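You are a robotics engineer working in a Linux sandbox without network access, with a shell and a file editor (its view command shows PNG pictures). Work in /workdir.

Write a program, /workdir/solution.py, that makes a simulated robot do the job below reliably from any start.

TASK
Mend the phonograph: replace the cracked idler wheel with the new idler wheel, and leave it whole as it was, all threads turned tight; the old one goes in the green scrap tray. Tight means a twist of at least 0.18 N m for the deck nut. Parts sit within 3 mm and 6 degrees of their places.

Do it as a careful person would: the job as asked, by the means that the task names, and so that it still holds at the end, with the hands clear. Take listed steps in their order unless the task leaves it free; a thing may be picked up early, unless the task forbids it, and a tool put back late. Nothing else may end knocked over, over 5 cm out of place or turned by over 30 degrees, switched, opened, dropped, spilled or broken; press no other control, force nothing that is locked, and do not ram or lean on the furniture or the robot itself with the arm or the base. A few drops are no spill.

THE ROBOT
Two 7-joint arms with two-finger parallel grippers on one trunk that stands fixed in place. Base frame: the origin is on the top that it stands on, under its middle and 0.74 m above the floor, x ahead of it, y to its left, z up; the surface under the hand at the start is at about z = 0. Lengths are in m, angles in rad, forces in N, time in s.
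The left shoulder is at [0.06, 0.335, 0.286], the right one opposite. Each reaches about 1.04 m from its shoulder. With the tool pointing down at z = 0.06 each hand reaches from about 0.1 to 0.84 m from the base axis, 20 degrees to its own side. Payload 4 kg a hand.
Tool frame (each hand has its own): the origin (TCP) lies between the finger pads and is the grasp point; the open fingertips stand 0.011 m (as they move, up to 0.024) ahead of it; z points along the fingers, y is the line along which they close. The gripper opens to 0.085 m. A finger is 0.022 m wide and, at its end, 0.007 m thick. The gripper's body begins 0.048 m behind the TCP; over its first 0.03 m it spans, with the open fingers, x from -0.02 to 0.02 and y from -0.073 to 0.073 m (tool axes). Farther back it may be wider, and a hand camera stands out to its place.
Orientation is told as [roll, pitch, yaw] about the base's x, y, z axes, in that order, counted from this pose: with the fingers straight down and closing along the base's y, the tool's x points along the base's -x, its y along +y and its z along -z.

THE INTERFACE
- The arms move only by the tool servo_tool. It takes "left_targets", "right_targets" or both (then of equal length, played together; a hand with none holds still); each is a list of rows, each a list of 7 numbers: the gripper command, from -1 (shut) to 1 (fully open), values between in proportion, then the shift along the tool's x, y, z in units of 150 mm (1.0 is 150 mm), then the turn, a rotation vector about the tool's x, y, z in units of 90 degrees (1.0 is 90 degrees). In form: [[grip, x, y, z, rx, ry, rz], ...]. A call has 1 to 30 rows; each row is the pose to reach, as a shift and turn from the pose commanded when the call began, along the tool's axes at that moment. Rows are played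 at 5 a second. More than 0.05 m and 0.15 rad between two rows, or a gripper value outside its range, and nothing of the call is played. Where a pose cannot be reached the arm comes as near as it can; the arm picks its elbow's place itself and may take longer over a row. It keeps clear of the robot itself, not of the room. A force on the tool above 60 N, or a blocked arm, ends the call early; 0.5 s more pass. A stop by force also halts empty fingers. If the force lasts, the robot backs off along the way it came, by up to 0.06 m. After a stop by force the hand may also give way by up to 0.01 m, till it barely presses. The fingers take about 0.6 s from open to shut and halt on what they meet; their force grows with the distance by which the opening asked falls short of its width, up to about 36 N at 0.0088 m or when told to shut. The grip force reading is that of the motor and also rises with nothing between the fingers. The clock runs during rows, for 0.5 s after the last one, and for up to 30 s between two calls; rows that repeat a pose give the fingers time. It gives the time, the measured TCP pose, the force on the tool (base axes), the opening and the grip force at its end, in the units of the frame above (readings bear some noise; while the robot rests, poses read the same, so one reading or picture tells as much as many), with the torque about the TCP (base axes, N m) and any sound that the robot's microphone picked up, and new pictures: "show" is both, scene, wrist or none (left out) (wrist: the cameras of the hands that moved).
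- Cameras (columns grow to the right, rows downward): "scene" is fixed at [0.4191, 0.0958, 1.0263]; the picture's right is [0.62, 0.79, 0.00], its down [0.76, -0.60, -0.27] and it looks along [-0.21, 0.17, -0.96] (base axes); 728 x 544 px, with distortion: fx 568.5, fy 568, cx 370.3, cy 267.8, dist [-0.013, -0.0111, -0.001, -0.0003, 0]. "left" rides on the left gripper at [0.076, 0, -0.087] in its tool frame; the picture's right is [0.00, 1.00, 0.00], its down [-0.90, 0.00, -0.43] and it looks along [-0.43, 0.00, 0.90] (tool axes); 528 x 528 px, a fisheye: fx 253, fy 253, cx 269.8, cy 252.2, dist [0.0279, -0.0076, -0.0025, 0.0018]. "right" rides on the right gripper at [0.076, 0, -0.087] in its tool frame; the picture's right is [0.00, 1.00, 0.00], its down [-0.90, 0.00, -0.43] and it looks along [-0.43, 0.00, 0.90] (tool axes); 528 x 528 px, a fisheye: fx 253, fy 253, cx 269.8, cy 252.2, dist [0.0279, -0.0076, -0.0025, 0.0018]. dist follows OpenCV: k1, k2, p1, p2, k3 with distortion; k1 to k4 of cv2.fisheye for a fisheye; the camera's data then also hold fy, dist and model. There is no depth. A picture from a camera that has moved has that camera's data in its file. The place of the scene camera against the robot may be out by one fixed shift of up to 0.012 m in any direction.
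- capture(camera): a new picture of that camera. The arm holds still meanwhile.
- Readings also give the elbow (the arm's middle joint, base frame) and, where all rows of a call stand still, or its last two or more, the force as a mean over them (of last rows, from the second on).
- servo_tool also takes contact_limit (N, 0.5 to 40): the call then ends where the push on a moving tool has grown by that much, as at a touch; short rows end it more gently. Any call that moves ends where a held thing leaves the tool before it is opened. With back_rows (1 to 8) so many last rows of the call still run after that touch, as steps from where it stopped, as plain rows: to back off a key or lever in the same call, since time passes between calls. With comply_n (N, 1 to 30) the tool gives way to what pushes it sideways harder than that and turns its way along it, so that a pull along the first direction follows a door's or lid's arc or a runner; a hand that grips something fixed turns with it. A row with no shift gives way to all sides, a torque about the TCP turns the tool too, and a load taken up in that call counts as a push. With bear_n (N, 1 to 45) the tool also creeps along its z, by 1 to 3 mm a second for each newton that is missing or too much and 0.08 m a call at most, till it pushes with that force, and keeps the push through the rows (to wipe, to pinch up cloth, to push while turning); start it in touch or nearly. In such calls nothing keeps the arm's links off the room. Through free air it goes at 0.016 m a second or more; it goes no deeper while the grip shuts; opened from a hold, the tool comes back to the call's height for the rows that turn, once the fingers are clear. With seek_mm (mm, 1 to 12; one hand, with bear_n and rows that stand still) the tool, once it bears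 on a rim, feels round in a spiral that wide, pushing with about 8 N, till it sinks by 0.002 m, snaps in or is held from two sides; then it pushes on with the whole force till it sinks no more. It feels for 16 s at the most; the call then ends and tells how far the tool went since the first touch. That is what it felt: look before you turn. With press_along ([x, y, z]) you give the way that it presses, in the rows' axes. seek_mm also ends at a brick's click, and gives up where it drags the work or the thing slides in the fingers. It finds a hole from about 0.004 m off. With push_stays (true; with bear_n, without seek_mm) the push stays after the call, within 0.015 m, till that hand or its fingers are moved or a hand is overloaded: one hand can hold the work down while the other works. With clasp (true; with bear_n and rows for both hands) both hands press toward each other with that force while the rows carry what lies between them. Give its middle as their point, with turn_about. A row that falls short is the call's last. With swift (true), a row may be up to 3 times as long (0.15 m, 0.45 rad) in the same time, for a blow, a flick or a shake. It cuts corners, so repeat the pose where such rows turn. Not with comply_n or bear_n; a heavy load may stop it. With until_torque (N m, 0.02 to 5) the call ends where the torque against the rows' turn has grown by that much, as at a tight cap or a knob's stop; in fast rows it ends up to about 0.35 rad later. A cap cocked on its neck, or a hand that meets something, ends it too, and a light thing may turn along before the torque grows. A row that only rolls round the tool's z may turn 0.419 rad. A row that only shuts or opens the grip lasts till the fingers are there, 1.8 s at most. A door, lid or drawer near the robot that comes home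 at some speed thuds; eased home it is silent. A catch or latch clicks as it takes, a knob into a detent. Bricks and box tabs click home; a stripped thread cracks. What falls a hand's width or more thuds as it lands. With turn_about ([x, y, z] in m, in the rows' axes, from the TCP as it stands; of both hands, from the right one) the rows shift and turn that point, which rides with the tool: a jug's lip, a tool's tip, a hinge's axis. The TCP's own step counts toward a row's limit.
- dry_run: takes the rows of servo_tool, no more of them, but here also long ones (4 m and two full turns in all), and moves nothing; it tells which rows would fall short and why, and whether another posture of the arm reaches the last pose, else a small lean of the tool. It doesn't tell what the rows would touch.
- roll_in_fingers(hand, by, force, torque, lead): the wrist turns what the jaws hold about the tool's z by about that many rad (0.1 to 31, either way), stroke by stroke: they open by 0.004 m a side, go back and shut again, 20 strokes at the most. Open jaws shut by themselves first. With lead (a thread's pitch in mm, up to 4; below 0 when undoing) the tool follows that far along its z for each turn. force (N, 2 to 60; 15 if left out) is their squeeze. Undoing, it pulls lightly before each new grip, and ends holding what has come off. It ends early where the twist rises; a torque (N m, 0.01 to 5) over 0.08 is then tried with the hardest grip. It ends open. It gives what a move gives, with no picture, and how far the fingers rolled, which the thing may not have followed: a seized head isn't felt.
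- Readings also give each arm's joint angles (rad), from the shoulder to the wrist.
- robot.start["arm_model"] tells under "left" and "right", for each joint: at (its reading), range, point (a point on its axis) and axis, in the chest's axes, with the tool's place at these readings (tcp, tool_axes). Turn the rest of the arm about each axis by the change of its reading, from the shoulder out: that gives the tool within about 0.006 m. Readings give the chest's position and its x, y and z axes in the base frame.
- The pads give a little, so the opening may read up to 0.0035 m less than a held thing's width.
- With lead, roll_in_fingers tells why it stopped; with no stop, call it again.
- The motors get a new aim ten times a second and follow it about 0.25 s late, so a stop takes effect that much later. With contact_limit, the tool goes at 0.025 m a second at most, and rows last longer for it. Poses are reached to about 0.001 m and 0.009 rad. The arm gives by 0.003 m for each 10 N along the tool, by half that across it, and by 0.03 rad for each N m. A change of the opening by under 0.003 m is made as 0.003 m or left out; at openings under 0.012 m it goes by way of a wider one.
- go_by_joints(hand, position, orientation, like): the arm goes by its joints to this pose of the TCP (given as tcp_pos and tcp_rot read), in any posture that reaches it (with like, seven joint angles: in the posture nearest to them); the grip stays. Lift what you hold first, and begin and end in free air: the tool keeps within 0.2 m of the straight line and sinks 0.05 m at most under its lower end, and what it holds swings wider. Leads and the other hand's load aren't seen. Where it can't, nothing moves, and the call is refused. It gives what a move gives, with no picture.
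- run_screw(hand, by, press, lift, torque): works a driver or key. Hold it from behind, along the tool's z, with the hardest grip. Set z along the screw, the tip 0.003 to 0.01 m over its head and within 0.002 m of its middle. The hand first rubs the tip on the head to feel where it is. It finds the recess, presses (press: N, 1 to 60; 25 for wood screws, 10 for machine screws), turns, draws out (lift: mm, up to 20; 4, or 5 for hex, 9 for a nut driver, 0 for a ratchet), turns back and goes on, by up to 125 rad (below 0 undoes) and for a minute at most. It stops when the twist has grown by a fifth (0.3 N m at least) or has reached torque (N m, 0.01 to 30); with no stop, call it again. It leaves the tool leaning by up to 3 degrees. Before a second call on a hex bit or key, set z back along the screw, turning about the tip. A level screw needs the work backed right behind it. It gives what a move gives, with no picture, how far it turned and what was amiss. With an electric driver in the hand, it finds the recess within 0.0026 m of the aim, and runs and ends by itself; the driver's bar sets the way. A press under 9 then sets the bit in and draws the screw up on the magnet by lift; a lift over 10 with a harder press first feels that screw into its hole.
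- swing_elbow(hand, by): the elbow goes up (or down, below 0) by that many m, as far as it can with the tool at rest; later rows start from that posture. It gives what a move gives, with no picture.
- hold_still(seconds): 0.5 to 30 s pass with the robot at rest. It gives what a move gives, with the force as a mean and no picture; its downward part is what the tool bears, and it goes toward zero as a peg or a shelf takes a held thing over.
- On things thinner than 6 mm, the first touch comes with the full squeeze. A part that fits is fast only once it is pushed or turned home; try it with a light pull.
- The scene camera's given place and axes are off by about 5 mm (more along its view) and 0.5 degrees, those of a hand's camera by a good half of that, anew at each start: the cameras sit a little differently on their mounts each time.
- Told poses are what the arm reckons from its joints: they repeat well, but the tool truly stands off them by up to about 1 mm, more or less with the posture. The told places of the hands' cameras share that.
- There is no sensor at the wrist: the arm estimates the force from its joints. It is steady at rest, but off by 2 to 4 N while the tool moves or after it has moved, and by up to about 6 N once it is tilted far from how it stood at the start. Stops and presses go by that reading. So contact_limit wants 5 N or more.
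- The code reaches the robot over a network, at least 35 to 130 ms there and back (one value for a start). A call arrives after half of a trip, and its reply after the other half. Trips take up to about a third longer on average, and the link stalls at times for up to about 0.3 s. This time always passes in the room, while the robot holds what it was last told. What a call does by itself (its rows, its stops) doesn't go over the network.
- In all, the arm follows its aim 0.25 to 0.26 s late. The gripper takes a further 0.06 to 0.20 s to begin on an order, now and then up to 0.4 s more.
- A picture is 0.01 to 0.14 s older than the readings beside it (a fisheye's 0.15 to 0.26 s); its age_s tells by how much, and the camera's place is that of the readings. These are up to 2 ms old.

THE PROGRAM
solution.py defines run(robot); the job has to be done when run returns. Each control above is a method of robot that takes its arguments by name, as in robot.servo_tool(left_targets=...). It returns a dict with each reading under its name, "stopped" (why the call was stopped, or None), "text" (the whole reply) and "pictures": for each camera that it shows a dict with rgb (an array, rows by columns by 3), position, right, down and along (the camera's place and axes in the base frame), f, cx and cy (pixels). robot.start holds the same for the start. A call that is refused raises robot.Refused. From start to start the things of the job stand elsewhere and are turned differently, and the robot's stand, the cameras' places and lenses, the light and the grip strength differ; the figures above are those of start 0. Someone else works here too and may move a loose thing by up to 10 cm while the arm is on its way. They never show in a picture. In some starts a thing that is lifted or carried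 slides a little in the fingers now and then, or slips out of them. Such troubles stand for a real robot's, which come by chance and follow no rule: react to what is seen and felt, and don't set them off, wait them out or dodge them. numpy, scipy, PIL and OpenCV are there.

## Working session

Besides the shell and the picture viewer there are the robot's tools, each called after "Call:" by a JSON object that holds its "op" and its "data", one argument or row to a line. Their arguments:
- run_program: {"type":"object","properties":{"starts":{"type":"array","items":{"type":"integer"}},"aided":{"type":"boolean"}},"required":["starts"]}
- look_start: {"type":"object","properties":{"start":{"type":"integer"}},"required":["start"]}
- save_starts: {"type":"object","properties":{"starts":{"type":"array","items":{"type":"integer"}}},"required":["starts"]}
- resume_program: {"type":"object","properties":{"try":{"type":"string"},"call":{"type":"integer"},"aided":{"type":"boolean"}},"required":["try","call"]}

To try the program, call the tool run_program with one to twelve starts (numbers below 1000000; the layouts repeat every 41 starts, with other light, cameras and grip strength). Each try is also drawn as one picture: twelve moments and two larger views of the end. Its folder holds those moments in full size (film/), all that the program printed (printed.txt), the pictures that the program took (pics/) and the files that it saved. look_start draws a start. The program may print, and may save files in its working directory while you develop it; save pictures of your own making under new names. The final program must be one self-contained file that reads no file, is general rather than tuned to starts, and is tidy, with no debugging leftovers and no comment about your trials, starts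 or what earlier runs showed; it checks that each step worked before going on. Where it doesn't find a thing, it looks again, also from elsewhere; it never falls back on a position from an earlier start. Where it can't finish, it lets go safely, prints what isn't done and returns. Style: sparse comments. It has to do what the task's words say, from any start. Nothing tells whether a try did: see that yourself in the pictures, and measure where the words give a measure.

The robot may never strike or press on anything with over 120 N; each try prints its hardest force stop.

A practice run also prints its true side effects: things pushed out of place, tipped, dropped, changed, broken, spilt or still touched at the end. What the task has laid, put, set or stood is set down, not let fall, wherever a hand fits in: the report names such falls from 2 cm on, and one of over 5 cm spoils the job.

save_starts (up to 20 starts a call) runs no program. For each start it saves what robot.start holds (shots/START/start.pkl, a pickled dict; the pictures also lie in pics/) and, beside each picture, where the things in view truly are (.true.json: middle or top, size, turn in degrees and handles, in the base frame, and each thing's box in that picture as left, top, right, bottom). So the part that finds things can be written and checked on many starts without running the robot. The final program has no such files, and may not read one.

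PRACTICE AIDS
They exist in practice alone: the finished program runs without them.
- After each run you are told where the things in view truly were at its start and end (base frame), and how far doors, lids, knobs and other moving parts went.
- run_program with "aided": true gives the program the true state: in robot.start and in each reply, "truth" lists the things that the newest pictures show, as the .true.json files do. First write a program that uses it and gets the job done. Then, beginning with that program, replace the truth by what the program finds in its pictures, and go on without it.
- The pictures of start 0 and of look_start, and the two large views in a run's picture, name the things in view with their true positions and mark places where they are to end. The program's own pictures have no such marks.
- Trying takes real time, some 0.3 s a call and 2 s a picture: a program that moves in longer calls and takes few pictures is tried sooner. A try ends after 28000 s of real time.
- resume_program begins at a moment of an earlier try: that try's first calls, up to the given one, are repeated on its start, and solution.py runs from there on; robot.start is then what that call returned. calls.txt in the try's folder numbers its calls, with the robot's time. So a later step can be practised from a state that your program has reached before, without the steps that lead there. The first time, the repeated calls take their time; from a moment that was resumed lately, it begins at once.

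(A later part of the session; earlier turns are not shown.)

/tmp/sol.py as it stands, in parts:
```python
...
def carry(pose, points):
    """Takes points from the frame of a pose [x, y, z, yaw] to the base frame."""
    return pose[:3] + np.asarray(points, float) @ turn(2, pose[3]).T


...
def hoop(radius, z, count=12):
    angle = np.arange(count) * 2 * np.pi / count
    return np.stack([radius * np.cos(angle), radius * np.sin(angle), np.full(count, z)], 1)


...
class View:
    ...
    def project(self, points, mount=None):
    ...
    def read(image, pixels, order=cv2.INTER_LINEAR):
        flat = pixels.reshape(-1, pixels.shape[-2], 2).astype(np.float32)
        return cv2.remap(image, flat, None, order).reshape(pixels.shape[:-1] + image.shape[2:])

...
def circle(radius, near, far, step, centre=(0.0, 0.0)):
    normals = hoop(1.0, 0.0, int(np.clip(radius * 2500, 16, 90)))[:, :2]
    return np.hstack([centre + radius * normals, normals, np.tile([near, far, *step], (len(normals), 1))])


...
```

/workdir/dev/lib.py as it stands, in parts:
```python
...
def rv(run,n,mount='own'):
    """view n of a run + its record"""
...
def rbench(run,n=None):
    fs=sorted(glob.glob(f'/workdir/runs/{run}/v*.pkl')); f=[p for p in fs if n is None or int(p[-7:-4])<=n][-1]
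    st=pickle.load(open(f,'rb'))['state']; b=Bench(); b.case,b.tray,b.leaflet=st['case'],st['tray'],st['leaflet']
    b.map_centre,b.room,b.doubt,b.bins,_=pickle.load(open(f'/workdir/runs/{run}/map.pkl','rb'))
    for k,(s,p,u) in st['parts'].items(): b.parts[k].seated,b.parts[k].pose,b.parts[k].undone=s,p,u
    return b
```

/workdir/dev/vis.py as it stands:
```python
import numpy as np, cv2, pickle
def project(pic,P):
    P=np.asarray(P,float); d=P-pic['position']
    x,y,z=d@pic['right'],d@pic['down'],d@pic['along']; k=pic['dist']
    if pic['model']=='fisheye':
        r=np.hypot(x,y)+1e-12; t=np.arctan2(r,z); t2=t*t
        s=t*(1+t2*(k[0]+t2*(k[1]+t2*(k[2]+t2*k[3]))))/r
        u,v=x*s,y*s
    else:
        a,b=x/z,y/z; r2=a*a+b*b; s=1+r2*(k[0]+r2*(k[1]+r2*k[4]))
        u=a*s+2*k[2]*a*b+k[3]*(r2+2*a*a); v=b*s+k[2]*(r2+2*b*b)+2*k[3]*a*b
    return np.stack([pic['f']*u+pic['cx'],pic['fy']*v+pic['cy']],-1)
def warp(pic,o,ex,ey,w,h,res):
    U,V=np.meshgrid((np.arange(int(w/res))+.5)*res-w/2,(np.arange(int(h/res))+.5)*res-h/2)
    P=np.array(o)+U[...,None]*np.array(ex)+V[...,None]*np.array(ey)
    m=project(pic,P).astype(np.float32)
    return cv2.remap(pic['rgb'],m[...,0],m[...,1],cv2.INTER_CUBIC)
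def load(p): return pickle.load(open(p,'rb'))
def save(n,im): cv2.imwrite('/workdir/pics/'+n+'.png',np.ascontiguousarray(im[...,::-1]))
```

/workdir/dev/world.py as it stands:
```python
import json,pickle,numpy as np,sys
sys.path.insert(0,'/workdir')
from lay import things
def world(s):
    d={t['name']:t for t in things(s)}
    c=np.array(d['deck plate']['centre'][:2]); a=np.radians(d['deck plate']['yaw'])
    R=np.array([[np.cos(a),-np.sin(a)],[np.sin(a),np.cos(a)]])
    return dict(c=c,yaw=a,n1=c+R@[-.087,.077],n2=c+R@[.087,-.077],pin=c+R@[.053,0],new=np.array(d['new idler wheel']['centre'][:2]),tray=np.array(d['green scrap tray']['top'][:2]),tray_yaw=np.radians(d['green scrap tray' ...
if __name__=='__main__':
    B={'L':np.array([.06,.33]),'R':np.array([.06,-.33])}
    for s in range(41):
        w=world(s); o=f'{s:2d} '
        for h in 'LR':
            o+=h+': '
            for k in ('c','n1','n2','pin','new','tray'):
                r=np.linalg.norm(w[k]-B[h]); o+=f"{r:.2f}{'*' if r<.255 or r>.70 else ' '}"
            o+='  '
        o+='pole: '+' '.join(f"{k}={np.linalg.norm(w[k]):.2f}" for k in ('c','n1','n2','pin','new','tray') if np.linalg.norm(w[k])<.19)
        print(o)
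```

```bash
cd /workdir; cat dev/wrap.py dev/mk.sh dev/lib.py dev/p1.py dev/res.py dev/x_seek.py dev/fa.sh dev/g.sh dev/ins.py dev/pull.py dev/ed.py; ls runs
```

```text
# ================= DEV ONLY =================
import pickle as _pk, sys as _sys, traceback as _tb, time as _tm
np.set_printoptions(precision=2, suppress=True, linewidth=200)
_LOG = open('log.txt', 'w'); _S = dict(t=0, n=0, truth=[], job=None, ev=[])
def _log(*a): _LOG.write(' '.join(str(x) for x in a) + '\n'); _LOG.flush()
def _ctx():
    f, names = _sys._getframe(2), []
    while f:
        if isinstance(f.f_locals.get('self'), (Job, Arm)) and f.f_code.co_name not in ('play', 'bring', 'inner'): names.append(f.f_code.co_name)
        f = f.f_back
    return '/'.join(names[::-1])
_NAMES = {'spindle cap': 'spindle cap', 'adaptor ring': 'singles adaptor ring', 'platter': 'turntable platter', 'rear nut': 'deck nut', 'front nut': 'deck nut', 'deck plate': 'deck plate', 'keeper cap': 'keeper', 'old wheel': 'cracked idler', 'new wheel': 'new idler'}
def _true(part, near):
    c = [t for t in _S['truth'] or [] if _NAMES[part.name] in t['name'] and 'centre' in t and 'goal' not in t['name']]
    if not c: return None
    t = min(c, key=lambda t: np.linalg.norm(np.array(t['centre'][:2]) - near[:2]))
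    return np.array([*t['centre'][:2], t['foot_top_z'][0], np.radians(t['yaw'])]), t['tilt']
def _cmp(part, pose):
    t = None if pose is None else _true(part, pose)
    return '' if t is None else f"est-true {((pose - t[0])[:3] * 1e3).round(1)} yaw {np.degrees(wrap(pose[3] - t[0][3])):.1f} tilt {t[1]}"
class _Proxy:
    def __init__(s, r): s._r = r; s.start = r.start; s.Refused = r.Refused
    def __getattr__(s, name):
        def inner(**kw):
            ctx = _ctx()
            try: r = getattr(s._r, name)(**kw)
            except s.Refused as e:
                _log('REFUSED', name, ctx, e); raise
            _S['n'] += 1; _S['t'] = r.get('time_s', _S['t'])
            if name == 'capture':
                _S['truth'] = r.get('truth'); job = _S['job']; arm = job.arms.get(kw['camera']); pic = r['pictures'][kw['camera']]
                st = dict(case=job.bench.case, tray=job.bench.tray, leaflet=job.bench.leaflet, parts={n: (p.seated, p.pose, p.undone) for n, p in job.bench.parts.items()}, held=job.held and job.held.name, foot=job.foot)
                _pk.dump({**pic, 'rgb': None, 'truth': r.get('truth'), 'pose': arm.pose, 'width': arm.width, 'mount': arm.mount, 'state': st, 'ctx': ctx, 'hand': arm.hand, 'n': _S['n']}, open(f"v{_S['n']:03d}.pkl", 'wb'))
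                _log(_S['n'], _S['t'], ctx); return r
            h = kw.get('hand') or ('left' if 'left_targets' in kw else 'right')
            ex = [l for l in r['text'].split('\n') if not l.startswith(('time_s', 'left', 'right', 'chest', 'stops so far', 'truth'))]
            _log(_S['n'], _S['t'], ctx, h[0], len(kw.get(h + '_targets', [])), r[h + '_tcp_pos'], r[h + '_tcp_rot'], 'F', r[h + '_ft_force'], 'Tz', r[h + '_wrist_torque'][2], 'w', r[h + '_grip_width'], 'gf', r[h + '_grasp_force'], 'q3,7', r[h + '_joint angles'][2], r[h + '_joint angles'][6], ' | '.join(ex)[:230])
            return r
        return inner
def _hook(owner, name, after):
    old = getattr(owner, name) if isinstance(owner, type) else owner[name]
    def inner(*a, **k):
        r = old(*a, **k); after(r, *a, **k); return r
    if isinstance(owner, type): setattr(owner, name, inner)
    else: owner[name] = inner
_G = globals()
_hook(Job, '__init__', lambda r, job, robot: _S.update(job=job))
_hook(_G, 'choose', lambda r, b, p, g, *a: _log('## PLAN', p.name, g, '->', r.goal, r.hand, 'lean', round(np.degrees(r.lean)), 'turn', round(np.degrees(r.turn)), r.target))
_hook(_G, 'fit_part', lambda r, p, v, pose, *a: _log('   fit', p.name, 'moved', ((r[0] - pose)[:3] * 1e3).round(1), round(np.degrees((r[0] - pose)[3]), 2), 'sup', round(float(r[1]), 2), _cmp(p, r[0])))
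_hook(_G, 'refine', lambda r, v, e, pose, *a, **k: len(e) > 200 and _log('   refine', len(v), 'moved', ((r[0] - pose)[:3] * 1e3).round(1), round(np.degrees((r[0] - pose)[3]), 2), 'sup', round(r[2], 2), ('mount', (r[1] * 1e3).round(1)) if len(v) > 1 else ''))
_hook(_G, 'sweep', lambda r, v, p, c, reach, step, *a: _log('   sweep', p[0][0], len(v), reach, step, r[0], round(float(r[1]), 2)))
def _grip_log(r, job, part, view, plan):
    ex = np.array([*job.foot_now(), 0]); _log('   held', _cmp(part, ex), 'toolx', job.arm.pose[1][:2, 0])
_hook(Job, 'sight_grip', _grip_log)
def _seat_log(r, job, part, seat, plan):
    t = _true(job.bench.parts['deck plate' if part.seat[2] > 0.056 else 'new wheel'], seat)
    _log('   on pin', part.name, 'foot-seat', ((job.foot_now() - seat[:3]) * 1e3).round(1), 'case-true', '' if t is None or part.seat[2] < 0.056 else ((job.bench.case - t[0])[:2] * 1e3).round(1))
_hook(Job, 'thread_on', _seat_log)
_hook(Bench, 'chart', lambda r, b, v: _pk.dump((b.map_centre, b.room, b.doubt, b.bins, b.leaflet), open('map.pkl', 'wb')))
_hook(Job, 'bring', lambda r, job, n, g: _log('## DONE', n, g, _S['t']))
_print = print
def print(*a): _log('!!', *a); _print(f"[{_S['n']}]", *a)
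_run = run
def run(robot):
    try: _run(_Proxy(robot))
    except Exception: _log(_tb.format_exc()); _print(_tb.format_exc()[-900:])
    _print('end', _S['t'], 's', _S['n'], 'calls, cpu', round(_tm.process_time()))
#!/bin/bash
# mk.sh dev|final [extra]
cd /workdir; cat src/[a-z]_*.py > /tmp/sol.py
if [ "$1" = dev ]; then cat dev/wrap.py >> /tmp/sol.py; fi
if [ -n "$2" ]; then cat $2 >> /tmp/sol.py; fi
python -m py_compile /tmp/sol.py && cp /tmp/sol.py solution.py && wc -l solution.py
import sys,glob,pickle,time
sys.path.insert(0,'/workdir/dev')
exec(''.join(open(f).read() for f in sorted(glob.glob('/workdir/src/[a-z]_*.py'))))
from vis import load,save
from world import world
np.set_printoptions(precision=2,suppress=True,linewidth=170)
def mkview(pic,read=None,mount=None):
    read=read or pic['read']; v=View(pic,mount)
    if v.fisheye:
        h=min(HANDS,key=lambda h:np.linalg.norm(np.array(read[h+'_tcp_pos'])-pic['position']))
        v.hand=h; v.pos=np.array(read[h+'_tcp_pos']); v.rot=Rotation.from_euler('xyz',read[h+'_tcp_rot']).as_matrix()@FLIP
        v.hide_hand(v.pos,v.rot,read[h+'_grip_width'])
    return v
def lv(p,mount=None): return mkview(load(p),mount=mount)
def startviews(s):
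    st=load(f'/workdir/shots/{s}/start.pkl'); return [mkview(st['pictures'][c],st) for c in('left','right','scene')]
S12=[0,1,4,6,9,10,16,21,26,29,34,38]
def rv(run,n,mount='own'):
    """view n of a run + its record"""
    import os
    from PIL import Image
    d=pickle.load(open(f'/workdir/runs/{run}/v{n:03d}.pkl','rb'))
    vs=sorted(glob.glob(f'/workdir/runs/{run}/v*.pkl')); f=[p for p in sorted(glob.glob(f'/workdir/runs/{run}/pics/*.png')) if '/000_' not in p]
    d['rgb']=np.array(Image.open(f[vs.index(f'/workdir/runs/{run}/v{n:03d}.pkl')]).convert('RGB'))
    d['position']=d['pose'][0]+d['pose'][1]@[0.076,0,-0.087]
    v=View(d,d['mount'] if isinstance(mount,str) else mount); v.hide_hand(*d['pose'],d['width']); v.d=d
    return v
def crop(v,p,r=40,k=8,edges=None,pose=None,mask=False):
    c=np.round(v.project(np.array(p[:3],float))).astype(int); im=np.pad(v.rgb*(1-0.5*mask*(v.free==0))[...,None],((r,r),(r,r),(0,0)))
    c=np.clip(c,0,[v.rgb.shape[1]-1,v.rgb.shape[0]-1])
    im=cv2.resize(im[c[1]:c[1]+2*r,c[0]:c[0]+2*r].astype(np.uint8),None,fx=k,fy=k,interpolation=cv2.INTER_CUBIC)
    if edges is not None:
        for ps,col in zip(pose if isinstance(pose,list) else [pose],[(255,0,0),(0,255,0),(0,0,255)]):
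            pts,_,_=facing(v,edges,ps)
            for q in v.project(carry(ps,pts)) if len(pts) else []: cv2.circle(im,tuple(np.round((q-c+r+0.5)*k).astype(int).tolist()),2,col,-1)
    return im
def tile(ims,cols):
    ims=ims+[0*ims[0]]*(-len(ims)%cols)
    return np.vstack([np.hstack(ims[i:i+cols]) for i in range(0,len(ims),cols)])
TN={'spindle cap': 'spindle cap', 'adaptor ring': 'singles adaptor ring', 'platter': 'turntable platter', 'rear nut': 'deck nut', 'front nut': 'deck nut', 'deck plate': 'deck plate', 'keeper cap': 'keeper', 'old wheel': 'cracked idler', 'new wheel': 'new idler'}
def tpose(d,name,near=None):
    c=[t for t in d['truth'] or [] if TN.get(name,name) in t['name'] and 'centre' in t and 'goal' not in t['name']]
    if not c: return None
    t=c[0] if near is None else min(c,key=lambda t:np.linalg.norm(np.array(t['centre'][:2])-near[:2]))
    return np.array([*t['centre'][:2],t['foot_top_z'][0],np.radians(t['yaw'])])
def rbench(run,n=None):
    fs=sorted(glob.glob(f'/workdir/runs/{run}/v*.pkl')); f=[p for p in fs if n is None or int(p[-7:-4])<=n][-1]
    st=pickle.load(open(f,'rb'))['state']; b=Bench(); b.case,b.tray,b.leaflet=st['case'],st['tray'],st['leaflet']
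    b.map_centre,b.room,b.doubt,b.bins,_=pickle.load(open(f'/workdir/runs/{run}/map.pkl','rb'))
    for k,(s,p,u) in st['parts'].items(): b.parts[k].seated,b.parts[k].pose,b.parts[k].undone=s,p,u
    return b
exec(open('dev/lib.py').read())
import os
def mkbench(s):
    w=world(s); b=Bench(); b.case=np.r_[w['c'],0,w['yaw']]; b.tray=np.r_[w['tray'],0,w['tray_yaw']]; b.parts['new wheel'].pose=np.r_[w['new'],0,0.3]
    if w['leaf']: b.leaflet=np.r_[w['leaf']['centre'][:2],0,np.radians(w['leaf']['yaw'])]
    if not os.path.exists(f'dev/map{s}.pkl'):
        b.chart(startviews(s)); pickle.dump((b.map_centre,b.room,b.doubt,b.bins,b.leaflet),open(f'dev/map{s}.pkl','wb'))
    b.map_centre,b.room,b.doubt,b.bins,b.leaflet=pickle.load(open(f'dev/map{s}.pkl','rb'))
    return b
OFF=["spindle cap","adaptor ring","platter","rear nut","front nut","deck plate","keeper cap"]
SEQ=[(n,'table') for n in OFF]+[('old wheel','tray'),('new wheel','seat')]+[(n,'seat') for n in OFF[::-1]]
def ready(h): return np.array([.36,.24*(1 if h=='left' else -1),.47]),tool_axes(-np.pi/2*(1 if h=='left' else -1),0)
def draw(b,s):
    g=floor_grid(b.case,180,.01/3); im=np.zeros(g.shape,np.uint8); im[...,1]+=(90*(b.look_up(b.room,g)>.005)).astype(np.uint8); im[gaps(g+.002*UP,b.solids())<0]=(255,0,0); im[gaps(g+.2*UP,b.solids())<0]=(255,0,255)
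    im=np.ascontiguousarray(im[::-1,::-1]); cv2.putText(im,str(s),(5,25),0,0.8,(0,255,255),2); return im
def sim(s):
    b=mkbench(s); t0=time.time(); active=min(HANDS,key=lambda h:abs(bearing(h,b.case)[1]-.45)); at=ready(active); out=[]; im=None; worst=0
    try:
        for n in ('deck plate','platter'):
            p=b.parts[n]; p.berth=choose(b,p,'table',active,[q for q in b.parts.values() if q.seated and q.seat[2]>p.seat[2]]).target
        for n,goal in SEQ:
            p=b.parts[n]
            for tries in range(4):
                t1=time.time(); plan=choose(b,p,goal,active); worst=max(worst,time.time()-t1)
                if plan.hand!=active:
                    if route(active,at,ready(active),.03,b.solids(active)) is None: out.append('!READY')
                    active=plan.hand; at=ready(active)
                pose=b.pose_of(p); g=grasp_pose(p,pose,pose[3]+plan.turn,plan.lean); e=grasp_pose(p,plan.target,plan.target[3]+plan.turn,plan.lean)
                tag=''
                if p.fastening=='thread':
                    if p.seated:
                        lo,hi,c=stroke_range(b,active,p,plan.lean); g=grasp_pose(p,pose,hi,plan.lean); tag=f'[{(hi-lo)/np.pi*180:.0f}]'
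                    if plan.goal=='seat':
                        lo,hi,c=stroke_range(b,active,p,plan.lean); e=grasp_pose(p,plan.target,hi,plan.lean); tag=f'[{(hi-lo)/np.pi*180:.0f}]'
                look=(g[0]+.05*UP,g[1])
                if route(active,at,look,p.opening,b.solids(active)) is None: tag+='!GO'
                load=(carry(pose,p.outline())-g[0])@g[1]
                if route(active,(g[0]+.03*UP,g[1]),(e[0]+.03*UP,e[1]),p.width,b.solids(active,[p]),load) is None: tag+='!CARRY'
                at=(e[0]+.05*UP,e[1]); p.seated=plan.goal=='seat'; p.pose=plan.target; p.berth=None
                out.append(f"{n[0]+n.split()[-1][0]}{active[0].upper()}{'' if plan.lean==0 else round(np.degrees(plan.lean))}{tag}{'*' if plan.goal!=goal else ''}")
                if plan.goal==goal: break
            else: out.append('!LOOP')
            if n=='old wheel': im=draw(b,s)
    except Trouble as ex: out.append('!!'+str(ex))
    print(s,' '.join(out),f'{time.time()-t0:.0f}s {worst:.1f}',flush=True)
    return im if im is not None else draw(b,s)
if __name__=='__main__':
    S=[int(a) for a in sys.argv[1:]] or range(41)
    T=[sim(s) for s in S]
    while len(T)%4: T.append(0*T[0])
    for k in range(0,len(T),12): save(f'p{S[k]}',np.vstack([np.hstack(T[i:i+4]) for i in range(k,min(k+12,len(T)),4)]))
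"""res.py RUN CALL [body.py]: builds solution.py that resumes from the capture with this call number."""
import sys,glob,pickle,base64,subprocess,re
run,n=sys.argv[1],int(sys.argv[2])
vs=[pickle.load(open(f,'rb')) for f in sorted(glob.glob(f'/workdir/runs/{run}/v*.pkl'))]
d=[v for v in vs if v['n']<=n][-1]
mounts={v['hand']:v['mount'] for v in vs if v['mount'] is not None}
m=pickle.load(open(f'/workdir/runs/{run}/map.pkl','rb'))
m=(m[0],m[1].astype('float16'),m[2].astype('float16'),m[3],m[4])
done=0; plan=None
for l in open(f'/workdir/runs/{run}/log.txt'):
    k=re.match(r'(\d+) ',l)
    if k and int(k.group(1))>n: break
    done+=l.startswith('## DONE')
    if l.startswith('## PLAN'): plan=l
blob=base64.b64encode(pickle.dumps(dict(state=d['state'],mounts=mounts,map=m,hand=d['hand'],done=done,plan=plan))).decode()
src=f'''
import base64 as _b64
_R = _pk.loads(_b64.b64decode("{blob}"))
def _restore(robot):
    job = Job(robot); b = job.bench; st = _R['state']
    b.case, b.tray, b.leaflet = st['case'], st['tray'], st['leaflet']
    b.map_centre, b.room, b.doubt, b.bins = _R['map'][0], _R['map'][1].astype(float), _R['map'][2].astype(float), _R['map'][3]
    for k, (s, p, u) in st['parts'].items(): b.parts[k].seated, b.parts[k].pose, b.parts[k].undone = s, p, u
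    for h, a in job.arms.items(): a.mount = _R['mounts'].get(h); a.folded = h != _R['hand']
    job.arm = job.arms[_R['hand']]; job.foot = st['foot']; job.arm.opening = float(job.arm.width)
    import re
    k = re.search(r'-> (\\w+) (\\w+) lean (\\S+) turn (\\S+) \\[(.*)\\]', _R['plan'])
    plan = Plan(k.group(2), np.radians(float(k.group(3))), np.radians(float(k.group(4))), np.array(k.group(5).split(), float), k.group(1))
    if st['held']:
        part = job.held = b.parts[st['held']]; job.arm.opening = 0.0
        pose = np.array([*job.foot_now(), stance(job.arm.pose[1])[0] - plan.turn])
        job.load = (carry(pose, part.outline()) - job.arm.pose[0]) @ job.arm.pose[1]
        plan.target[3] = pose[3]
    return job, plan
'''
if len(sys.argv)>3: src+=open(sys.argv[3]).read()
open('/tmp/x_res.py','w').write(src)
print('done steps',done,plan,'held',d['state']['held'],'at capture',d['n'])
subprocess.run(['/workdir/dev/mk.sh','dev','/tmp/x_res.py'])
def _run(robot):
    job, plan = _restore(robot); arm, part, bench = job.arm, job.held, job.bench
    seat = bench.seat_of(part); seat[3] = plan.target[3]
    for off, mm, n in (((0,0),3,8), ((0.0015,0),3,8), ((0,0.0015),3,8), ((-0.002,-0.001),4,8), ((0.001,-0.003),5,10), ((0.001,0.001),2,5)):
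        _log('## TRY', off, mm, n)
        arm.settle(*job.over(seat + [*off, 0, 0], part.entry + 0.003, plan))
        r = robot.servo_tool(**{arm.hand + '_targets': [[-1, 0, 0, 0, 0, 0, 0]] * 2}, bear_n=n, seek_mm=mm)
        _log(r['text']); arm.note(r); arm.aim = arm.pose
        _log('   foot-seat', (job.foot_now() - seat[:3]) * 1e3)
        arm.shift((part.entry + 0.005 - (job.foot_now() - seat[:3])[2]) * UP, 0.005)
        view = arm.look(); job.sight_grip(part, view, plan)
#!/bin/bash
# fa.sh run firstcall lastcall [width] : all lines between call numbers
awk -v a=$2 -v b=$3 '/^[0-9]+ /{n=$1} n>=a&&n<=b' runs/$1/log.txt | sed -E 's/ gf [0-9.]+ q3,7 [-0-9.]+ [-0-9.]+//; s/stopped in row ([0-9]+) \((left|right) hand\): the force on the tool changed.*/STOP\1/; s/; the commanded pose.*//; s/, /,/g' | cut -c1-${4:-170}
#!/bin/bash
dev/fa.sh $1 $2 $3 400 | sed -E 's/fit\/thread_on\///; s/the (left|right) tool went since the first touch//; s/stopped in row [0-9]+ \((left|right) hand\)//' | grep -v "${4:-/settle\| settle}" | cut -c1-175
import sys,glob,re
for f in sorted(glob.glob(f'runs/{sys.argv[1]}_*/log.txt')):
    out=[];n=0;cur=None
    for l in open(f):
        if 'fit/look' in l: n=0;cur={};stage=1
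        elif cur is not None:
            if l.startswith('   fit') and 'fit' not in cur: m=re.search(r'fit (.*) moved (\[.*?\]).*sup ([\d.]+)',l); cur['fit']=m.group(2)[:-4]+m.group(3); cur['name']=m.group(1).split()[0][:4]
            if l.startswith('   held'): m=re.search(r'est-true (\[.*?\]).*tilt (\d+)',l); cur['held']=m and m.group(1)+('T'+m.group(2) if int(m.group(2))>1 else '')
            if 'thread_on/shift' in l and 'stopped' in l: n+=1
            if l.startswith('   on pin') or l.startswith('!!'):
                m=re.search(r'foot-seat (\[.*?\]) case-true (.*)',l)
                if n!=1 or len(sys.argv)>2 or not m or 'T' in (cur.get('held') or ''): out.append(f"   {cur['name']} x{n} fit{cur['fit']} held{cur.get('held')} "+(f"end{m.group(1)} case{m.group(2)}" if m else l[17:60].strip()))
                cur=None
    print(f.split('/')[1]); print('\n'.join(re.sub(r' +',' ',o) for o in out))
import sys,glob,re,numpy as np
for f in sorted(glob.glob(f'runs/{sys.argv[1]}_*/log.txt')):
    cur=None;name=None;prev=None;n={}
    for l in open(f):
        m=re.match(r'## PLAN (\w+)',l)
        if m: name=m.group(1)
        m=re.match(r'(\d+) \S+ (\S+) [lr] \d+ \[(.*?)\] \[(.*?)\] F \[(.*?)\].* w (\S+)',l)
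        if not m: continue
        p=np.array(m.group(3).split(','),float)*1e3;F=np.array(m.group(5).split(','),float)
        if 'pull_off' in m.group(2):
            if cur is None: cur=[];p0,F0=prev;c0=m.group(1)
            cur.append((p-p0,F-F0,'pop' in l,float(m.group(6))))
        elif cur:
            n[name]=n.get(name,0)+1
            if n[name]<=2 or cur[-1][2]:
                k=int(np.argmin([c[1][2] for c in cur]))
                print(f.split('/')[1][4:],c0,name,'n',len(cur),'max',round(-cur[k][1][2],1),'lat',cur[k][1][:2].round(0),'dp',cur[k][0].round(1),'| last',cur[-1][0].round(1),round(-cur[-1][1][2],1),'POP' if any(c[2] for c in cur) else '', 'w',cur[-1][3])
            cur=None
        prev=p,F
def rep(f,a,b,n=1):
    p='/workdir/src/'+f+'.py' if '/' not in f else f; s=open(p).read()
    assert s.count(a)==n,(f,s.count(a),a)
    open(p,'w').write(s.replace(a,b))
004_start3
005_start3
006_start3
007_start3
008_start3
009_start3
010_start3
011_start3
012_start3
013_start3
014_start3
015_start0
015_start1
015_start10
015_start16
015_start21
015_start26
015_start29
015_start34
015_start38
015_start4
015_start6
015_start9
016_start0
016_start17
016_start23
016_start26
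016_start3
016_start6
017_start0
017_start17
017_start23
017_start3
018_start1
018_start10
018_start16
018_start21
018_start23
018_start26
018_start29
018_start3
018_start34
018_start38
018_start4
018_start9
019_start1
020_start1
020_start12
020_start16
020_start19
020_start21
020_start23
020_start27
020_start29
020_start34
020_start38
020_start5
020_start7
```

```bash
cd /workdir; ls runs/020_start19 runs/020_start19/film; cat runs/020_start19/printed.txt; dev/pull.py 2>/dev/null; python dev/pull.py 020 | cut -c1-150 | head -70
```

```text
runs/020_start19:
calls.txt
film
film.png
log.txt
map.pkl
pics
printed.txt
solution.py
v005.pkl
v006.pkl
v009.pkl
v011.pkl
v013.pkl
v015.pkl
v017.pkl
v024.pkl
v026.pkl
v028.pkl
v031.pkl
v033.pkl
v036.pkl
v050.pkl
v063.pkl
v077.pkl
v115.pkl
v155.pkl
v169.pkl
v188.pkl
v206.pkl
v223.pkl
v244.pkl
v281.pkl
v298.pkl
v321.pkl
v355.pkl
v373.pkl

runs/020_start19/film:
00_0s.png
01_42s.png
02_79s.png
03_104s.png
04_139s.png
05_176s.png
06_251s.png
07_315s.png
08_394s.png
09_486s.png
10_666s.png
11_779s.png
[184] Trying again: the keeper cap does not come off.
[202] Trying again: the keeper cap does not come off.
[219] Trying again: the keeper cap does not come off.
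[237] Trying again: the keeper cap does not come off.
[277] Trying again: the keeper cap does not come off.
[293] Trying again: the keeper cap does not come off.
[316] Trying again: the keeper cap does not come off.
[350] Trying again: the keeper cap does not come off.
[368] Trying again: the keeper cap does not come off.
[386] Trying again: the keeper cap does not come off.
[388] Stopped: the keeper cap could not be brought to the table. Not done: keeper cap to the table, old wheel to the tray, new wheel to the seat, keeper cap to the seat, deck plate to the seat, front nut to the seat, rear nut to the seat, platter to the seat, adaptor ring to the seat, spindle cap to the seat
end 778.8 s 390 calls, cpu 19
start1 42 spindle n 3 max 9.8 lat [ 2. -1.] dp [0. 0. 0.] | last [ 0.5 -0.4  6.1] 1.4 POP w 0.0287
start1 168 keeper n 3 max 13.6 lat [1. 2.] dp [ 0.  -0.1  0. ] | last [0.1 1.2 6.1] 0.7 POP w 0.0158
start12 40 spindle n 4 max 16.2 lat [2. 1.] dp [0.  0.  0.1] | last [ 1.  -1.   7.9] 1.1 POP w 0.0288
start12 210 keeper n 3 max 10.0 lat [ 1. -2.] dp [ 0.  -0.1  0. ] | last [ 0.5 -0.7  6. ] 2.5 POP w 0.0155
start16 37 spindle n 3 max 11.6 lat [2. 1.] dp [0. 0. 0.] | last [ 0.  -0.1  6.4] 0.3 POP w 0.0288
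start16 162 keeper n 3 max 13.5 lat [2. 1.] dp [ 0.  -0.1  0. ] | last [1.4 0.7 6.5] 1.3 POP w 0.0161
start19 43 spindle n 2 max 5.9 lat [ 1. -0.] dp [0. 0. 0.] | last [ 0.5 -0.1  4.6] 0.4 POP w 0.0288
start19 177 keeper n 7 max 23.3 lat [1. 1.] dp [1.2 1.2 2.3] | last [0.8 1.9 6.1] 21.8  w 0.0157
start19 196 keeper n 6 max 23.7 lat [0. 1.] dp [ 0.1 -0.3  3.4] | last [-0.6 -0.4  5.2] 23.4  w 0.016
start21 37 spindle n 25 max 15.0 lat [ 2. -3.] dp [ 0.  -0.2  0.1] | last [ 0.2 -1.1  0.6] 11.2  w 0.0288
start21 71 spindle n 2 max 0.5 lat [ 0. -1.] dp [-0.1  0.1  4.4] | last [-0.1  0.1  4.4] 0.5  w 0.0288
start21 224 keeper n 5 max 17.2 lat [1. 1.] dp [ 0.1 -0.2  0.2] | last [ 0.4 -1.6 10.8] 0.9 POP w 0.0155
start23 39 spindle n 4 max 17.4 lat [1. 1.] dp [0.  0.  0.1] | last [0.2 0.9 8.7] 1.4 POP w 0.0288
start23 168 keeper n 3 max 12.2 lat [2. 1.] dp [0.1 0.1 0.1] | last [0.2 0.  6.4] -0.5 POP w 0.0157
start27 43 spindle n 5 max 20.7 lat [-0. -2.] dp [ 0.  -0.1  0. ] | last [-0.5 -0.7  9.5] 0.7 POP w 0.0288
start27 205 keeper n 4 max 9.9 lat [ 1. -2.] dp [ 0.  -0.1  0. ] | last [ 1.3 -2.   8. ] 1.4 POP w 0.016
start29 41 spindle n 4 max 20.0 lat [ 2. -0.] dp [0.  0.  0.1] | last [0.7 0.7 8. ] -2.2 POP w 0.0289
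start29 194 keeper n 25 max 17.9 lat [1. 2.] dp [-0.3 -0.1  0. ] | last [-1.  -0.4  1. ] 16.9  w 0.0155
start29 228 keeper n 25 max 16.8 lat [2. 3.] dp [ 0.  -0.1  0. ] | last [-0.2 -1.4  0.3] 13.2  w 0.0159
start29 401 keeper n 4 max 19.0 lat [0. 1.] dp [ 0.1 -0.1  0.1] | last [1.  0.  8.3] -1.1 POP w 0.0159
start34 38 spindle n 25 max 11.3 lat [2. 3.] dp [0.1 0.3 0. ] | last [0.2 1.1 0.1] 8.1  w 0.0283
start34 73 spindle n 25 max 12.7 lat [1. 4.] dp [0.1 0.  0.2] | last [0.4 0.2 0.5] 7.1  w 0.0288
start34 524 keeper n 7 max 16.8 lat [1. 3.] dp [0.  0.2 0. ] | last [ 0.8  3.4 14.9] -0.4 POP w 0.0156
start38 42 spindle n 5 max 20.4 lat [-0.  1.] dp [ 0.1 -0.1  0. ] | last [ 0.  -0.9 10. ] 1.4 POP w 0.0288
start38 257 keeper n 4 max 17.3 lat [ 1. -1.] dp [ 0.1 -0.1  0.1] | last [ 0.8 -0.7  8.5] 2.0 POP w 0.016
start5 41 spindle n 3 max 5.8 lat [ 1. -1.] dp [0.  0.1 0. ] | last [-0.1  0.1  6.1] 0.5 POP w 0.0288
start5 178 keeper n 3 max 12.6 lat [ 1. -1.] dp [-0.1  0.1  0.1] | last [ 0.3 -0.4  6.4] 1.5 POP w 0.0157
start7 39 spindle n 3 max 11.9 lat [ 1. -2.] dp [0. 0. 0.] | last [ 0.6 -0.8  6.5] -1.0 POP w 0.0289
start7 171 keeper n 4 max 20.4 lat [0. 1.] dp [0. 0. 0.] | last [-0.3  0.9  8.3] -0.2 POP w 0.0156
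```

View /workdir/start0/pics/000_scene.png

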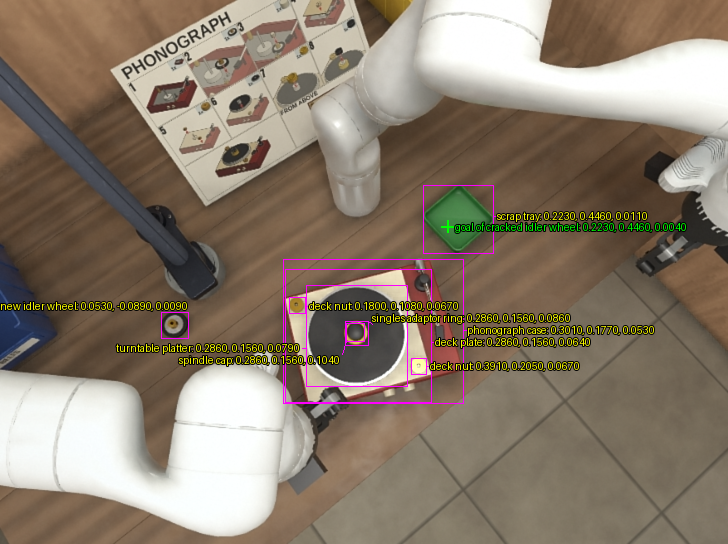

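```bash
cd /workdir; dev/fa.sh 020_start19 166 206 175; grep -h "PLAN keeper" runs/020_*/log.txt | head -30
```

```text
166 430.7 set_down/let_go/grip l 1 [0.729,0.2288,0.029] [0.002,-0.001,2.74] F [0.9,1.1,-0.1] Tz 0.25 w 0.0493 
167 431.9 set_down/let_go/shift l 3 [0.7294,0.2282,0.0554] [0.002,-0.001,2.74] F [1.2,1.4,-0.6] Tz -0.09 w 0.0496 
## DONE deck plate table 431.9
## PLAN keeper cap table -> table left lean 0 turn 7 [ 0.37 -0.01  0.   -4.61]
168 436.3 take/go l 17 [0.3842,0.1656,0.1201] [-0.002,-0.002,2.707] F [-0.4,0.0,1.3] Tz 0.09 w 0.0291 
169 436.3 take/sight_part/look
   refine 1 moved [-0.1 -0.8  0. ] -0.0 sup 0.87 
170 438.0 take/seize/settle l 5 [0.3841,0.1651,0.082] [-0.002,-0.002,2.707] F [0.7,0.3,0.6] Tz 0.33 w 0.0291 
171 439.0 take/seize/settle l 2 [0.3847,0.1661,0.0825] [-0.002,0.0,2.709] F [0.3,1.0,0.8] Tz 0.14 w 0.0291 
172 440.0 take/seize/settle l 2 [0.3849,0.1652,0.0817] [-0.002,-0.002,2.707] F [0.1,1.0,0.1] Tz 0.24 w 0.0294 
173 441.0 take/seize/settle l 2 [0.3849,0.1652,0.0818] [-0.002,-0.002,2.707] F [0.0,1.1,0.1] Tz 0.22 w 0.0294 
174 441.9 take/seize/settle l 2 [0.3849,0.1652,0.0818] [-0.002,-0.002,2.707] F [-0.1,1.3,-0.1] Tz 0.21 w 0.0294 
175 443.1 take/seize/shift l 3 [0.3848,0.1657,0.0702] [-0.002,-0.002,2.709] F [-0.4,1.3,-0.1] Tz 0.39 w 0.0291 
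176 444.3 take/grip l 1 [0.3848,0.1654,0.0705] [-0.002,-0.002,2.709] F [-0.8,0.0,0.5] Tz 0.45 w 0.0157 
177 445.5 take/lift/pull_off/shift l 3 [0.3848,0.1654,0.0705] [-0.002,-0.002,2.709] F [0.4,0.3,-6.1] Tz 0.44 w 0.0157 
178 446.9 take/lift/pull_off/shift l 4 [0.3848,0.1654,0.0705] [0.0,-0.002,2.707] F [0.7,-1.5,-11.6] Tz 0.45 w 0.0157 
179 448.3 take/lift/pull_off/shift l 4 [0.3848,0.1654,0.0705] [-0.002,-0.002,2.709] F [2.5,-0.5,-16.9] Tz 0.46 w 0.0157 
180 449.6 take/lift/pull_off/shift l 4 [0.3849,0.1663,0.0711] [0.0,-0.005,2.709] F [-0.1,2.4,-21.7] Tz 0.13 w 0.0157 
181 451.0 take/lift/pull_off/shift l 4 [0.386,0.1666,0.0728] [0.0,-0.005,2.707] F [0.1,1.4,-22.8] Tz 0.16 w 0.0157 
182 452.4 take/lift/pull_off/shift l 4 [0.3854,0.1667,0.0744] [0.0,-0.005,2.709] F [-0.4,1.9,-22.3] Tz 0.17 w 0.0157 
183 453.8 take/lift/pull_off/shift l 4 [0.3856,0.1673,0.0766] [0.0,-0.007,2.709] F [-0.5,1.5,-21.3] Tz 0.03 w 0.0157 
184 455.4 take/lift l 5 [0.3845,0.1667,0.0709] [-0.003,-0.003,2.709] F [-4.3,5.1,-3.1] Tz 0.27 w 0.0157 
!! Trying again: the keeper cap does not come off.
185 456.9 recover/grip l 1 [0.3846,0.1667,0.0711] [-0.002,0.0,2.709] F [0.4,1.0,0.0] Tz 0.31 w 0.0275 
186 458.1 recover/shift l 3 [0.3842,0.166,0.0951] [-0.002,0.0,2.709] F [1.0,0.7,-0.1] Tz 0.14 w 0.0275 
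## PLAN keeper cap table -> table left lean 0 turn 338 [  0.37  -0.01   0.   -10.37]
187 461.2 take/go l 10 [0.3853,0.1659,0.1204] [0.002,0.001,2.178] F [1.3,0.3,-0.2] Tz 0.27 w 0.0307 
188 461.2 take/sight_part/look
   refine 1 moved [-0.4  1.6  0. ] -0.28 sup 0.91 
189 462.9 take/seize/settle l 5 [0.385,0.1674,0.0825] [0.002,0.001,2.178] F [-0.4,0.6,0.4] Tz 0.24 w 0.0307 
190 463.8 take/seize/settle l 2 [0.3848,0.1677,0.0813] [0.002,0.001,2.178] F [-0.1,0.6,0.5] Tz 0.2 w 0.0307 
191 464.8 take/seize/settle l 2 [0.3846,0.1668,0.0824] [0.002,0.001,2.178] F [0.1,0.9,0.1] Tz 0.14 w 0.0307 
192 465.8 take/seize/settle l 2 [0.385,0.1677,0.082] [0.002,0.001,2.178] F [-0.5,0.5,-0.1] Tz 0.19 w 0.0307 
193 466.8 take/seize/settle l 2 [0.3842,0.1677,0.0823] [0.002,0.001,2.178] F [-0.2,0.9,0.1] Tz 0.19 w 0.0307 
194 467.9 take/seize/shift l 3 [0.3837,0.1679,0.0696] [0.002,0.0,2.178] F [0.4,0.6,0.5] Tz 0.37 w 0.0307 
195 469.1 take/grip l 1 [0.3837,0.1678,0.07] [0.002,0.002,2.168] F [0.3,0.3,1.6] Tz 0.32 w 0.016 
196 470.3 take/lift/pull_off/shift l 3 [0.3837,0.1678,0.07] [0.002,0.0,2.17] F [1.0,-0.1,-5.1] Tz 0.31 w 0.016 
197 471.8 take/lift/pull_off/shift l 4 [0.3838,0.1679,0.0701] [0.003,-0.002,2.169] F [-0.7,1.0,-11.1] Tz 0.34 w 0.016 
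198 473.1 take/lift/pull_off/shift l 4 [0.3837,0.168,0.0701] [0.002,0.002,2.169] F [1.1,0.3,-17.9] Tz 0.31 w 0.016 
199 474.5 take/lift/pull_off/shift l 4 [0.3833,0.168,0.0712] [0.005,0.0,2.17] F [0.2,0.3,-20.7] Tz 0.31 w 0.016 
200 475.9 take/lift/pull_off/shift l 4 [0.3838,0.1675,0.0734] [0.003,-0.004,2.17] F [0.4,0.9,-22.1] Tz 0.37 w 0.016 
201 477.2 take/lift/pull_off/shift l 4 [0.3831,0.1674,0.0752] [0.005,-0.002,2.17] F [0.8,0.9,-21.8] Tz 0.21 w 0.016 
202 478.8 take/lift l 5 [0.383,0.1678,0.0705] [0.002,-0.002,2.168] F [-4.1,4.4,0.1] Tz 0.15 w 0.016 
!! Trying again: the keeper cap does not come off.
203 480.4 recover/grip l 1 [0.3831,0.1677,0.0708] [0.0,0.002,2.168] F [0.9,1.2,0.2] Tz 0.33 w 0.0285 
204 481.6 recover/shift l 3 [0.3837,0.1673,0.0953] [0.002,0.0,2.177] F [-0.5,0.3,-0.7] Tz -0.02 w 0.0285 
## PLAN keeper cap table -> table left lean 0 turn 38 [ 0.37 -0.01  0.   -3.63]
205 485.7 take/go l 15 [0.3846,0.1673,0.1198] [0.002,-0.002,-3.065] F [0.3,1.5,1.2] Tz 0.31 w 0.0285 
206 485.7 take/sight_part/look
   refine 1 moved [-1.2  0.2  0. ] 0.1 sup 0.91 
## PLAN keeper cap table -> table right lean 0 turn 38 [ 0.44 -0.07  0.   -3.45]
## PLAN keeper cap table -> table left lean 0 turn 202 [ 0.42 -0.03  0.   -7.46]
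## PLAN keeper cap seat -> seat left lean 0 turn 202 [ 0.24 -0.19  0.04 -1.68]
## PLAN keeper cap table -> table right lean 0 turn 218 [ 0.43  0.07  0.   -6.62]
## PLAN keeper cap seat -> seat right lean 0 turn 218 [ 0.36 -0.3   0.04 -1.14]
## PLAN keeper cap seat -> seat right lean 0 turn 188 [ 0.36 -0.3   0.04 -1.14]
## PLAN keeper cap seat -> seat right lean 0 turn 218 [ 0.36 -0.3   0.04 -1.14]
## PLAN keeper cap table -> table left lean 0 turn 7 [ 0.37 -0.01  0.   -4.61]
## PLAN keeper cap table -> table left lean 0 turn 338 [  0.37  -0.01   0.   -10.37]
## PLAN keeper cap table -> table left lean 0 turn 38 [ 0.37 -0.01  0.   -3.63]
## PLAN keeper cap table -> table left lean 0 turn 307 [  0.37  -0.01   0.   -10.35]
## PLAN keeper cap table -> table right lean 0 turn 38 [ 0.37 -0.01  0.   -3.49]
## PLAN keeper cap table -> table right lean 0 turn 142 [ 0.37 -0.01  0.   -4.08]
## PLAN keeper cap table -> table right lean 0 turn 7 [ 0.37 -0.01  0.   -2.97]
## PLAN keeper cap table -> table right lean 0 turn 172 [ 0.36 -0.01  0.   -4.34]
## PLAN keeper cap table -> table right lean 0 turn 338 [ 0.36 -0.01  0.   -8.72]
## PLAN keeper cap table -> table right lean 0 turn 202 [ 0.36 -0.01  0.   -4.87]
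## PLAN keeper cap table -> table left lean 0 turn 22 [ 0.19 -0.03  0.   -4.77]
## PLAN keeper cap table -> table right lean 0 turn 22 [ 0.38  0.08  0.   -2.14]
## PLAN keeper cap seat -> seat left lean 0 turn 218 [ 0.41 -0.08  0.04 -3.01]
## PLAN keeper cap seat -> seat left lean 0 turn 7 [ 0.41 -0.08  0.04 -3.01]
## PLAN keeper cap seat -> seat left lean 0 turn 218 [ 0.41 -0.08  0.04 -3.01]
## PLAN keeper cap table -> table left lean 0 turn 218 [ 0.14 -0.03  0.   -7.8 ]
## PLAN keeper cap seat -> seat left lean 0 turn 218 [ 0.28 -0.16  0.04 -1.68]
## PLAN keeper cap table -> table right lean 0 turn 352 [ 0.11  0.16  0.   -8.07]
## PLAN keeper cap table -> table right lean 0 turn 322 [ 0.11  0.16  0.   -7.54]
## PLAN keeper cap table -> table right lean 0 turn 22 [ 0.1   0.14  0.   -1.31]
## PLAN keeper cap table -> table right lean 0 turn 52 [ 0.1   0.16  0.   -1.58]
## PLAN keeper cap table -> table right lean 0 turn 232 [ 0.1   0.17  0.   -6.71]
## PLAN keeper cap table -> table right lean 4 turn 292 [ 0.1   0.17  0.   -7.51]
```

View /workdir/runs/020_start19/film/07_315s.png

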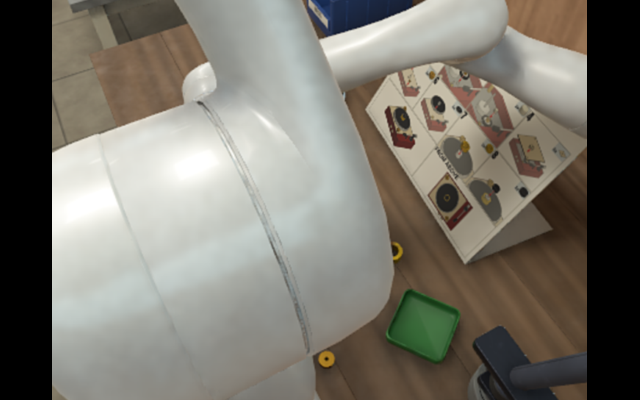

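```bash
cd /workdir; cat > dev/q1.py <<'E'
exec(open('dev/lib.py').read())
ims=[]
for run,n in (('020_start19',169),('020_start19',223)):
    v=rv(run,n); b=rbench(run,n); im=np.ascontiguousarray(cv2.resize(v.rgb.astype(np.uint8),None,fx=1.4,fy=1.4))
    for q in v.project(carry(b.case,hoop(0.06,0.021,16))): cv2.circle(im,tuple(np.round(q*1.4).astype(int).tolist()),3,(0,255,0),-1)
    ims.append(im)
save('q1',np.hstack(ims))
E
python dev/q1.py; python dev/ins.py 020 all | grep -v "^020" | sed -E 's/end.*//' | awk '{print}' | cut -c1-80 | sort | awk 'NR%1==0' | head -120
```

```text
 adap x0 fit[-0. 0. 1.0 held[-0. -0. 0.2] 
 adap x1 fit[ 0.2 -0.2 0.97 held[ 0.2 -0.3 0.3] 
 adap x1 fit[-0. 0.2 0.95 held[-0.4 0.5 0.1] 
 adap x1 fit[-0.2 -0.3 0.98 held[ 0.7 -0.7 0.9] 
 adap x1 fit[-0.2 0. 1.0 held[-0. 0.2 0.6] 
 adap x1 fit[-0.2 0.3 0.98 held[0.8 0.4 0.5] 
 adap x1 fit[-0.3 0.3 0.98 held[0.7 1.4 0.4] 
 adap x1 fit[0.2 0.2 1.0 held[ 0.1 -0.2 0.2] 
 deck x0 fit[ 0.9 -4.4 0.63 heldNone the deck plate has shifted in the fingers.
 deck x1 fit[ 0.1 -0.3 0.91 held[0.9 1.2 2. ] 
 deck x1 fit[ 0.3 -0.4 0.91 held[-0.2 0.4 0.9] 
 deck x1 fit[-0. -0.4 0.92 held[ 0.7 -0.1 1.3] 
 deck x1 fit[-0.1 -0. 0.99 held[-0.3 -0.7 1.2] 
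 deck x1 fit[-0.2 0. 0.95 held[-0.1 -0.1 0.8] 
 deck x1 fit[-0.6 -0.4 0.9 held[ 0.4 -1. 0.2] 
 deck x1 fit[-0.7 0.1 0.82 held[ 0.1 -0. 1.2] 
 deck x1 fit[0.1 0.2 0.97 held[-0.2 -0.1 0.6] 
 deck x42 fit[-2.5 1.4 0.69 held[0.1 0. 4.7] the deck plate does not go onto its
 fron x1 fit[ 0.1 -0.6 0.97 held[-0.3 0.1 0.3] 
 fron x1 fit[ 0.6 -0.1 1.0 held[ 0.4 -0.3 -0.3] 
 fron x1 fit[-0.1 0.7 0.97 held[1. 1.2 0.8] 
 fron x1 fit[-0.3 0.2 1.0 held[ 0.3 0.8 -0.1] 
 fron x1 fit[-0.3 0.3 0.94 held[ 0.5 -0.9 0.1] 
 fron x1 fit[-1.1 -1.4 1.0 held[ 1.5 0.9 -1.2] 
 fron x1 fit[0.6 0.3 0.97 held[0.2 0.7 0.3] 
 fron x1 fit[0.6 0.7 0.97 held[ 0.4 -0.2 0.4] 
 keep x1 fit[ 0.1 -0.1 0.63 held[-0.2 0.2 0.8] 
 keep x1 fit[-0.1 -0.2 0.48 held[0.9 0.1 0.2] 
 keep x1 fit[-0.2 -1.3 0.39 held[-0.5 0.2 0.3] 
 keep x1 fit[-0.3 0.1 0.58 held[0.8 1.2 0.3] 
 keep x1 fit[-0.7 -0.5 0.67 held[-0.9 0.8 1.5]T3 
 keep x1 fit[0.1 0.3 0.58 held[ 0.1 -0.4 -0.1] 
 keep x1 fit[0.3 0.1 0.44 held[-0.2 0.1 -0.5] 
 keep x1 fit[0.3 0.1 0.58 held[-0.1 0.1 -0.5] 
 keep x1 fit[0.3 0.4 0.48 held[-0.5 -0.2 0. ] 
 new x1 fit[ 0.6 -0.4 0.96 held[-0.4 0.2 0.3] 
 new x1 fit[-0. -0.3 0.89 held[-0.2 -0.7 0.7] 
 new x1 fit[-0.1 0.1 0.96 held[-0. 0.6 1. ] 
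 new x1 fit[-0.2 -0.1 0.88 held[0.1 0.1 0.1] 
 new x1 fit[-0.2 0.3 0.95 held[0.6 1.8 0.7] 
 new x1 fit[-0.3 -0.3 0.96 held[ 0.8 -0.8 0.1] 
 new x1 fit[-0.8 1.3 0.91 held[ 0.7 -1.8 0.3] 
 new x1 fit[0.1 0.9 0.96 held[ 0.3 -0.3 -0.2] 
 new x1 fit[0.6 0.1 0.96 held[-0.1 0.7 0.6] 
 new x9 fit[ 2.8 -0.6 0.41 held[ 0.5 -0.3 5.5] the new wheel does not go onto it
 plat x1 fit[ 0. -0.1 0.98 held[-0.4 0.3 1. ] 
 plat x1 fit[ 0.1 -0.2 0.99 held[-0.3 0.4 0.4] 
 plat x1 fit[ 0.2 -0.3 0.97 held[0.1 0.4 0.7] 
 plat x1 fit[-0. -0.5 0.93 held[-0. -0.3 0.6] 
 plat x1 fit[-0.1 0.3 0.99 held[ 0.4 -0.7 -0.3] 
 plat x1 fit[-0.4 -0.1 1.0 held[ 0.7 -0.5 1.4] 
 plat x1 fit[0.2 0.1 1.0 held[0.3 0.3 0.9] 
 plat x1 fit[0.2 0.3 1.0 held[ 0.4 0.5 -0.1] 
 plat x6 fit[ 3.7 -1.1 0.4 held[ 0.4 -0.2 5.5] the platter does not go onto its 
 rear x1 fit[ 0. -0.5 1.0 held[ 0. 0.2 -0.9] 
 rear x1 fit[ 0.2 -0.3 0.97 held[-0.3 0. 0. ] 
 rear x1 fit[ 0.3 -0.8 0.97 held[-0.5 1.3 0.5] 
 rear x1 fit[ 0.5 -0.1 1.0 held[0.2 0.5 0.2] 
 rear x1 fit[ 0.7 -0.3 0.97 held[ 0.4 -0.1 -0.2] 
 rear x1 fit[-0.1 -0.1 0.97 held[-0.3 -0.7 -0.3] 
 rear x1 fit[0.2 0.2 0.97 held[ 0.5 -0.2 0.1] 
 rear x1 fit[0.7 0.4 1.0 held[-0.3 -0.6 -0.2] 
 rear x9 fit[2.6 0.3 0.85 held[ 1.2 -0.3 3.9] the rear nut does not go onto its 
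 spin x1 fit[ 0.5 -0.6 0.7 held[0.6 0.9 0.5] 
 spin x1 fit[-0.1 -0. 0.91 held[0. 0.1 0. ] 
 spin x1 fit[-0.2 0.1 0.73 held[ 0.6 -0.5 0. ] 
 spin x1 fit[-0.3 -0. 0.52 held[ 0.9 -2.1 0. ] 
 spin x1 fit[0.1 0.4 0.96 held[-0.3 0.5 0. ] 
 spin x1 fit[0.1 0.6 0.65 held[-0.5 -0.1 0.8] 
 spin x1 fit[0.3 0. 0.7 held[-0.9 0. 0.5] 
 spin x1 fit[0.7 0.5 0.78 held[-0.4 -0. 0.2] 
```

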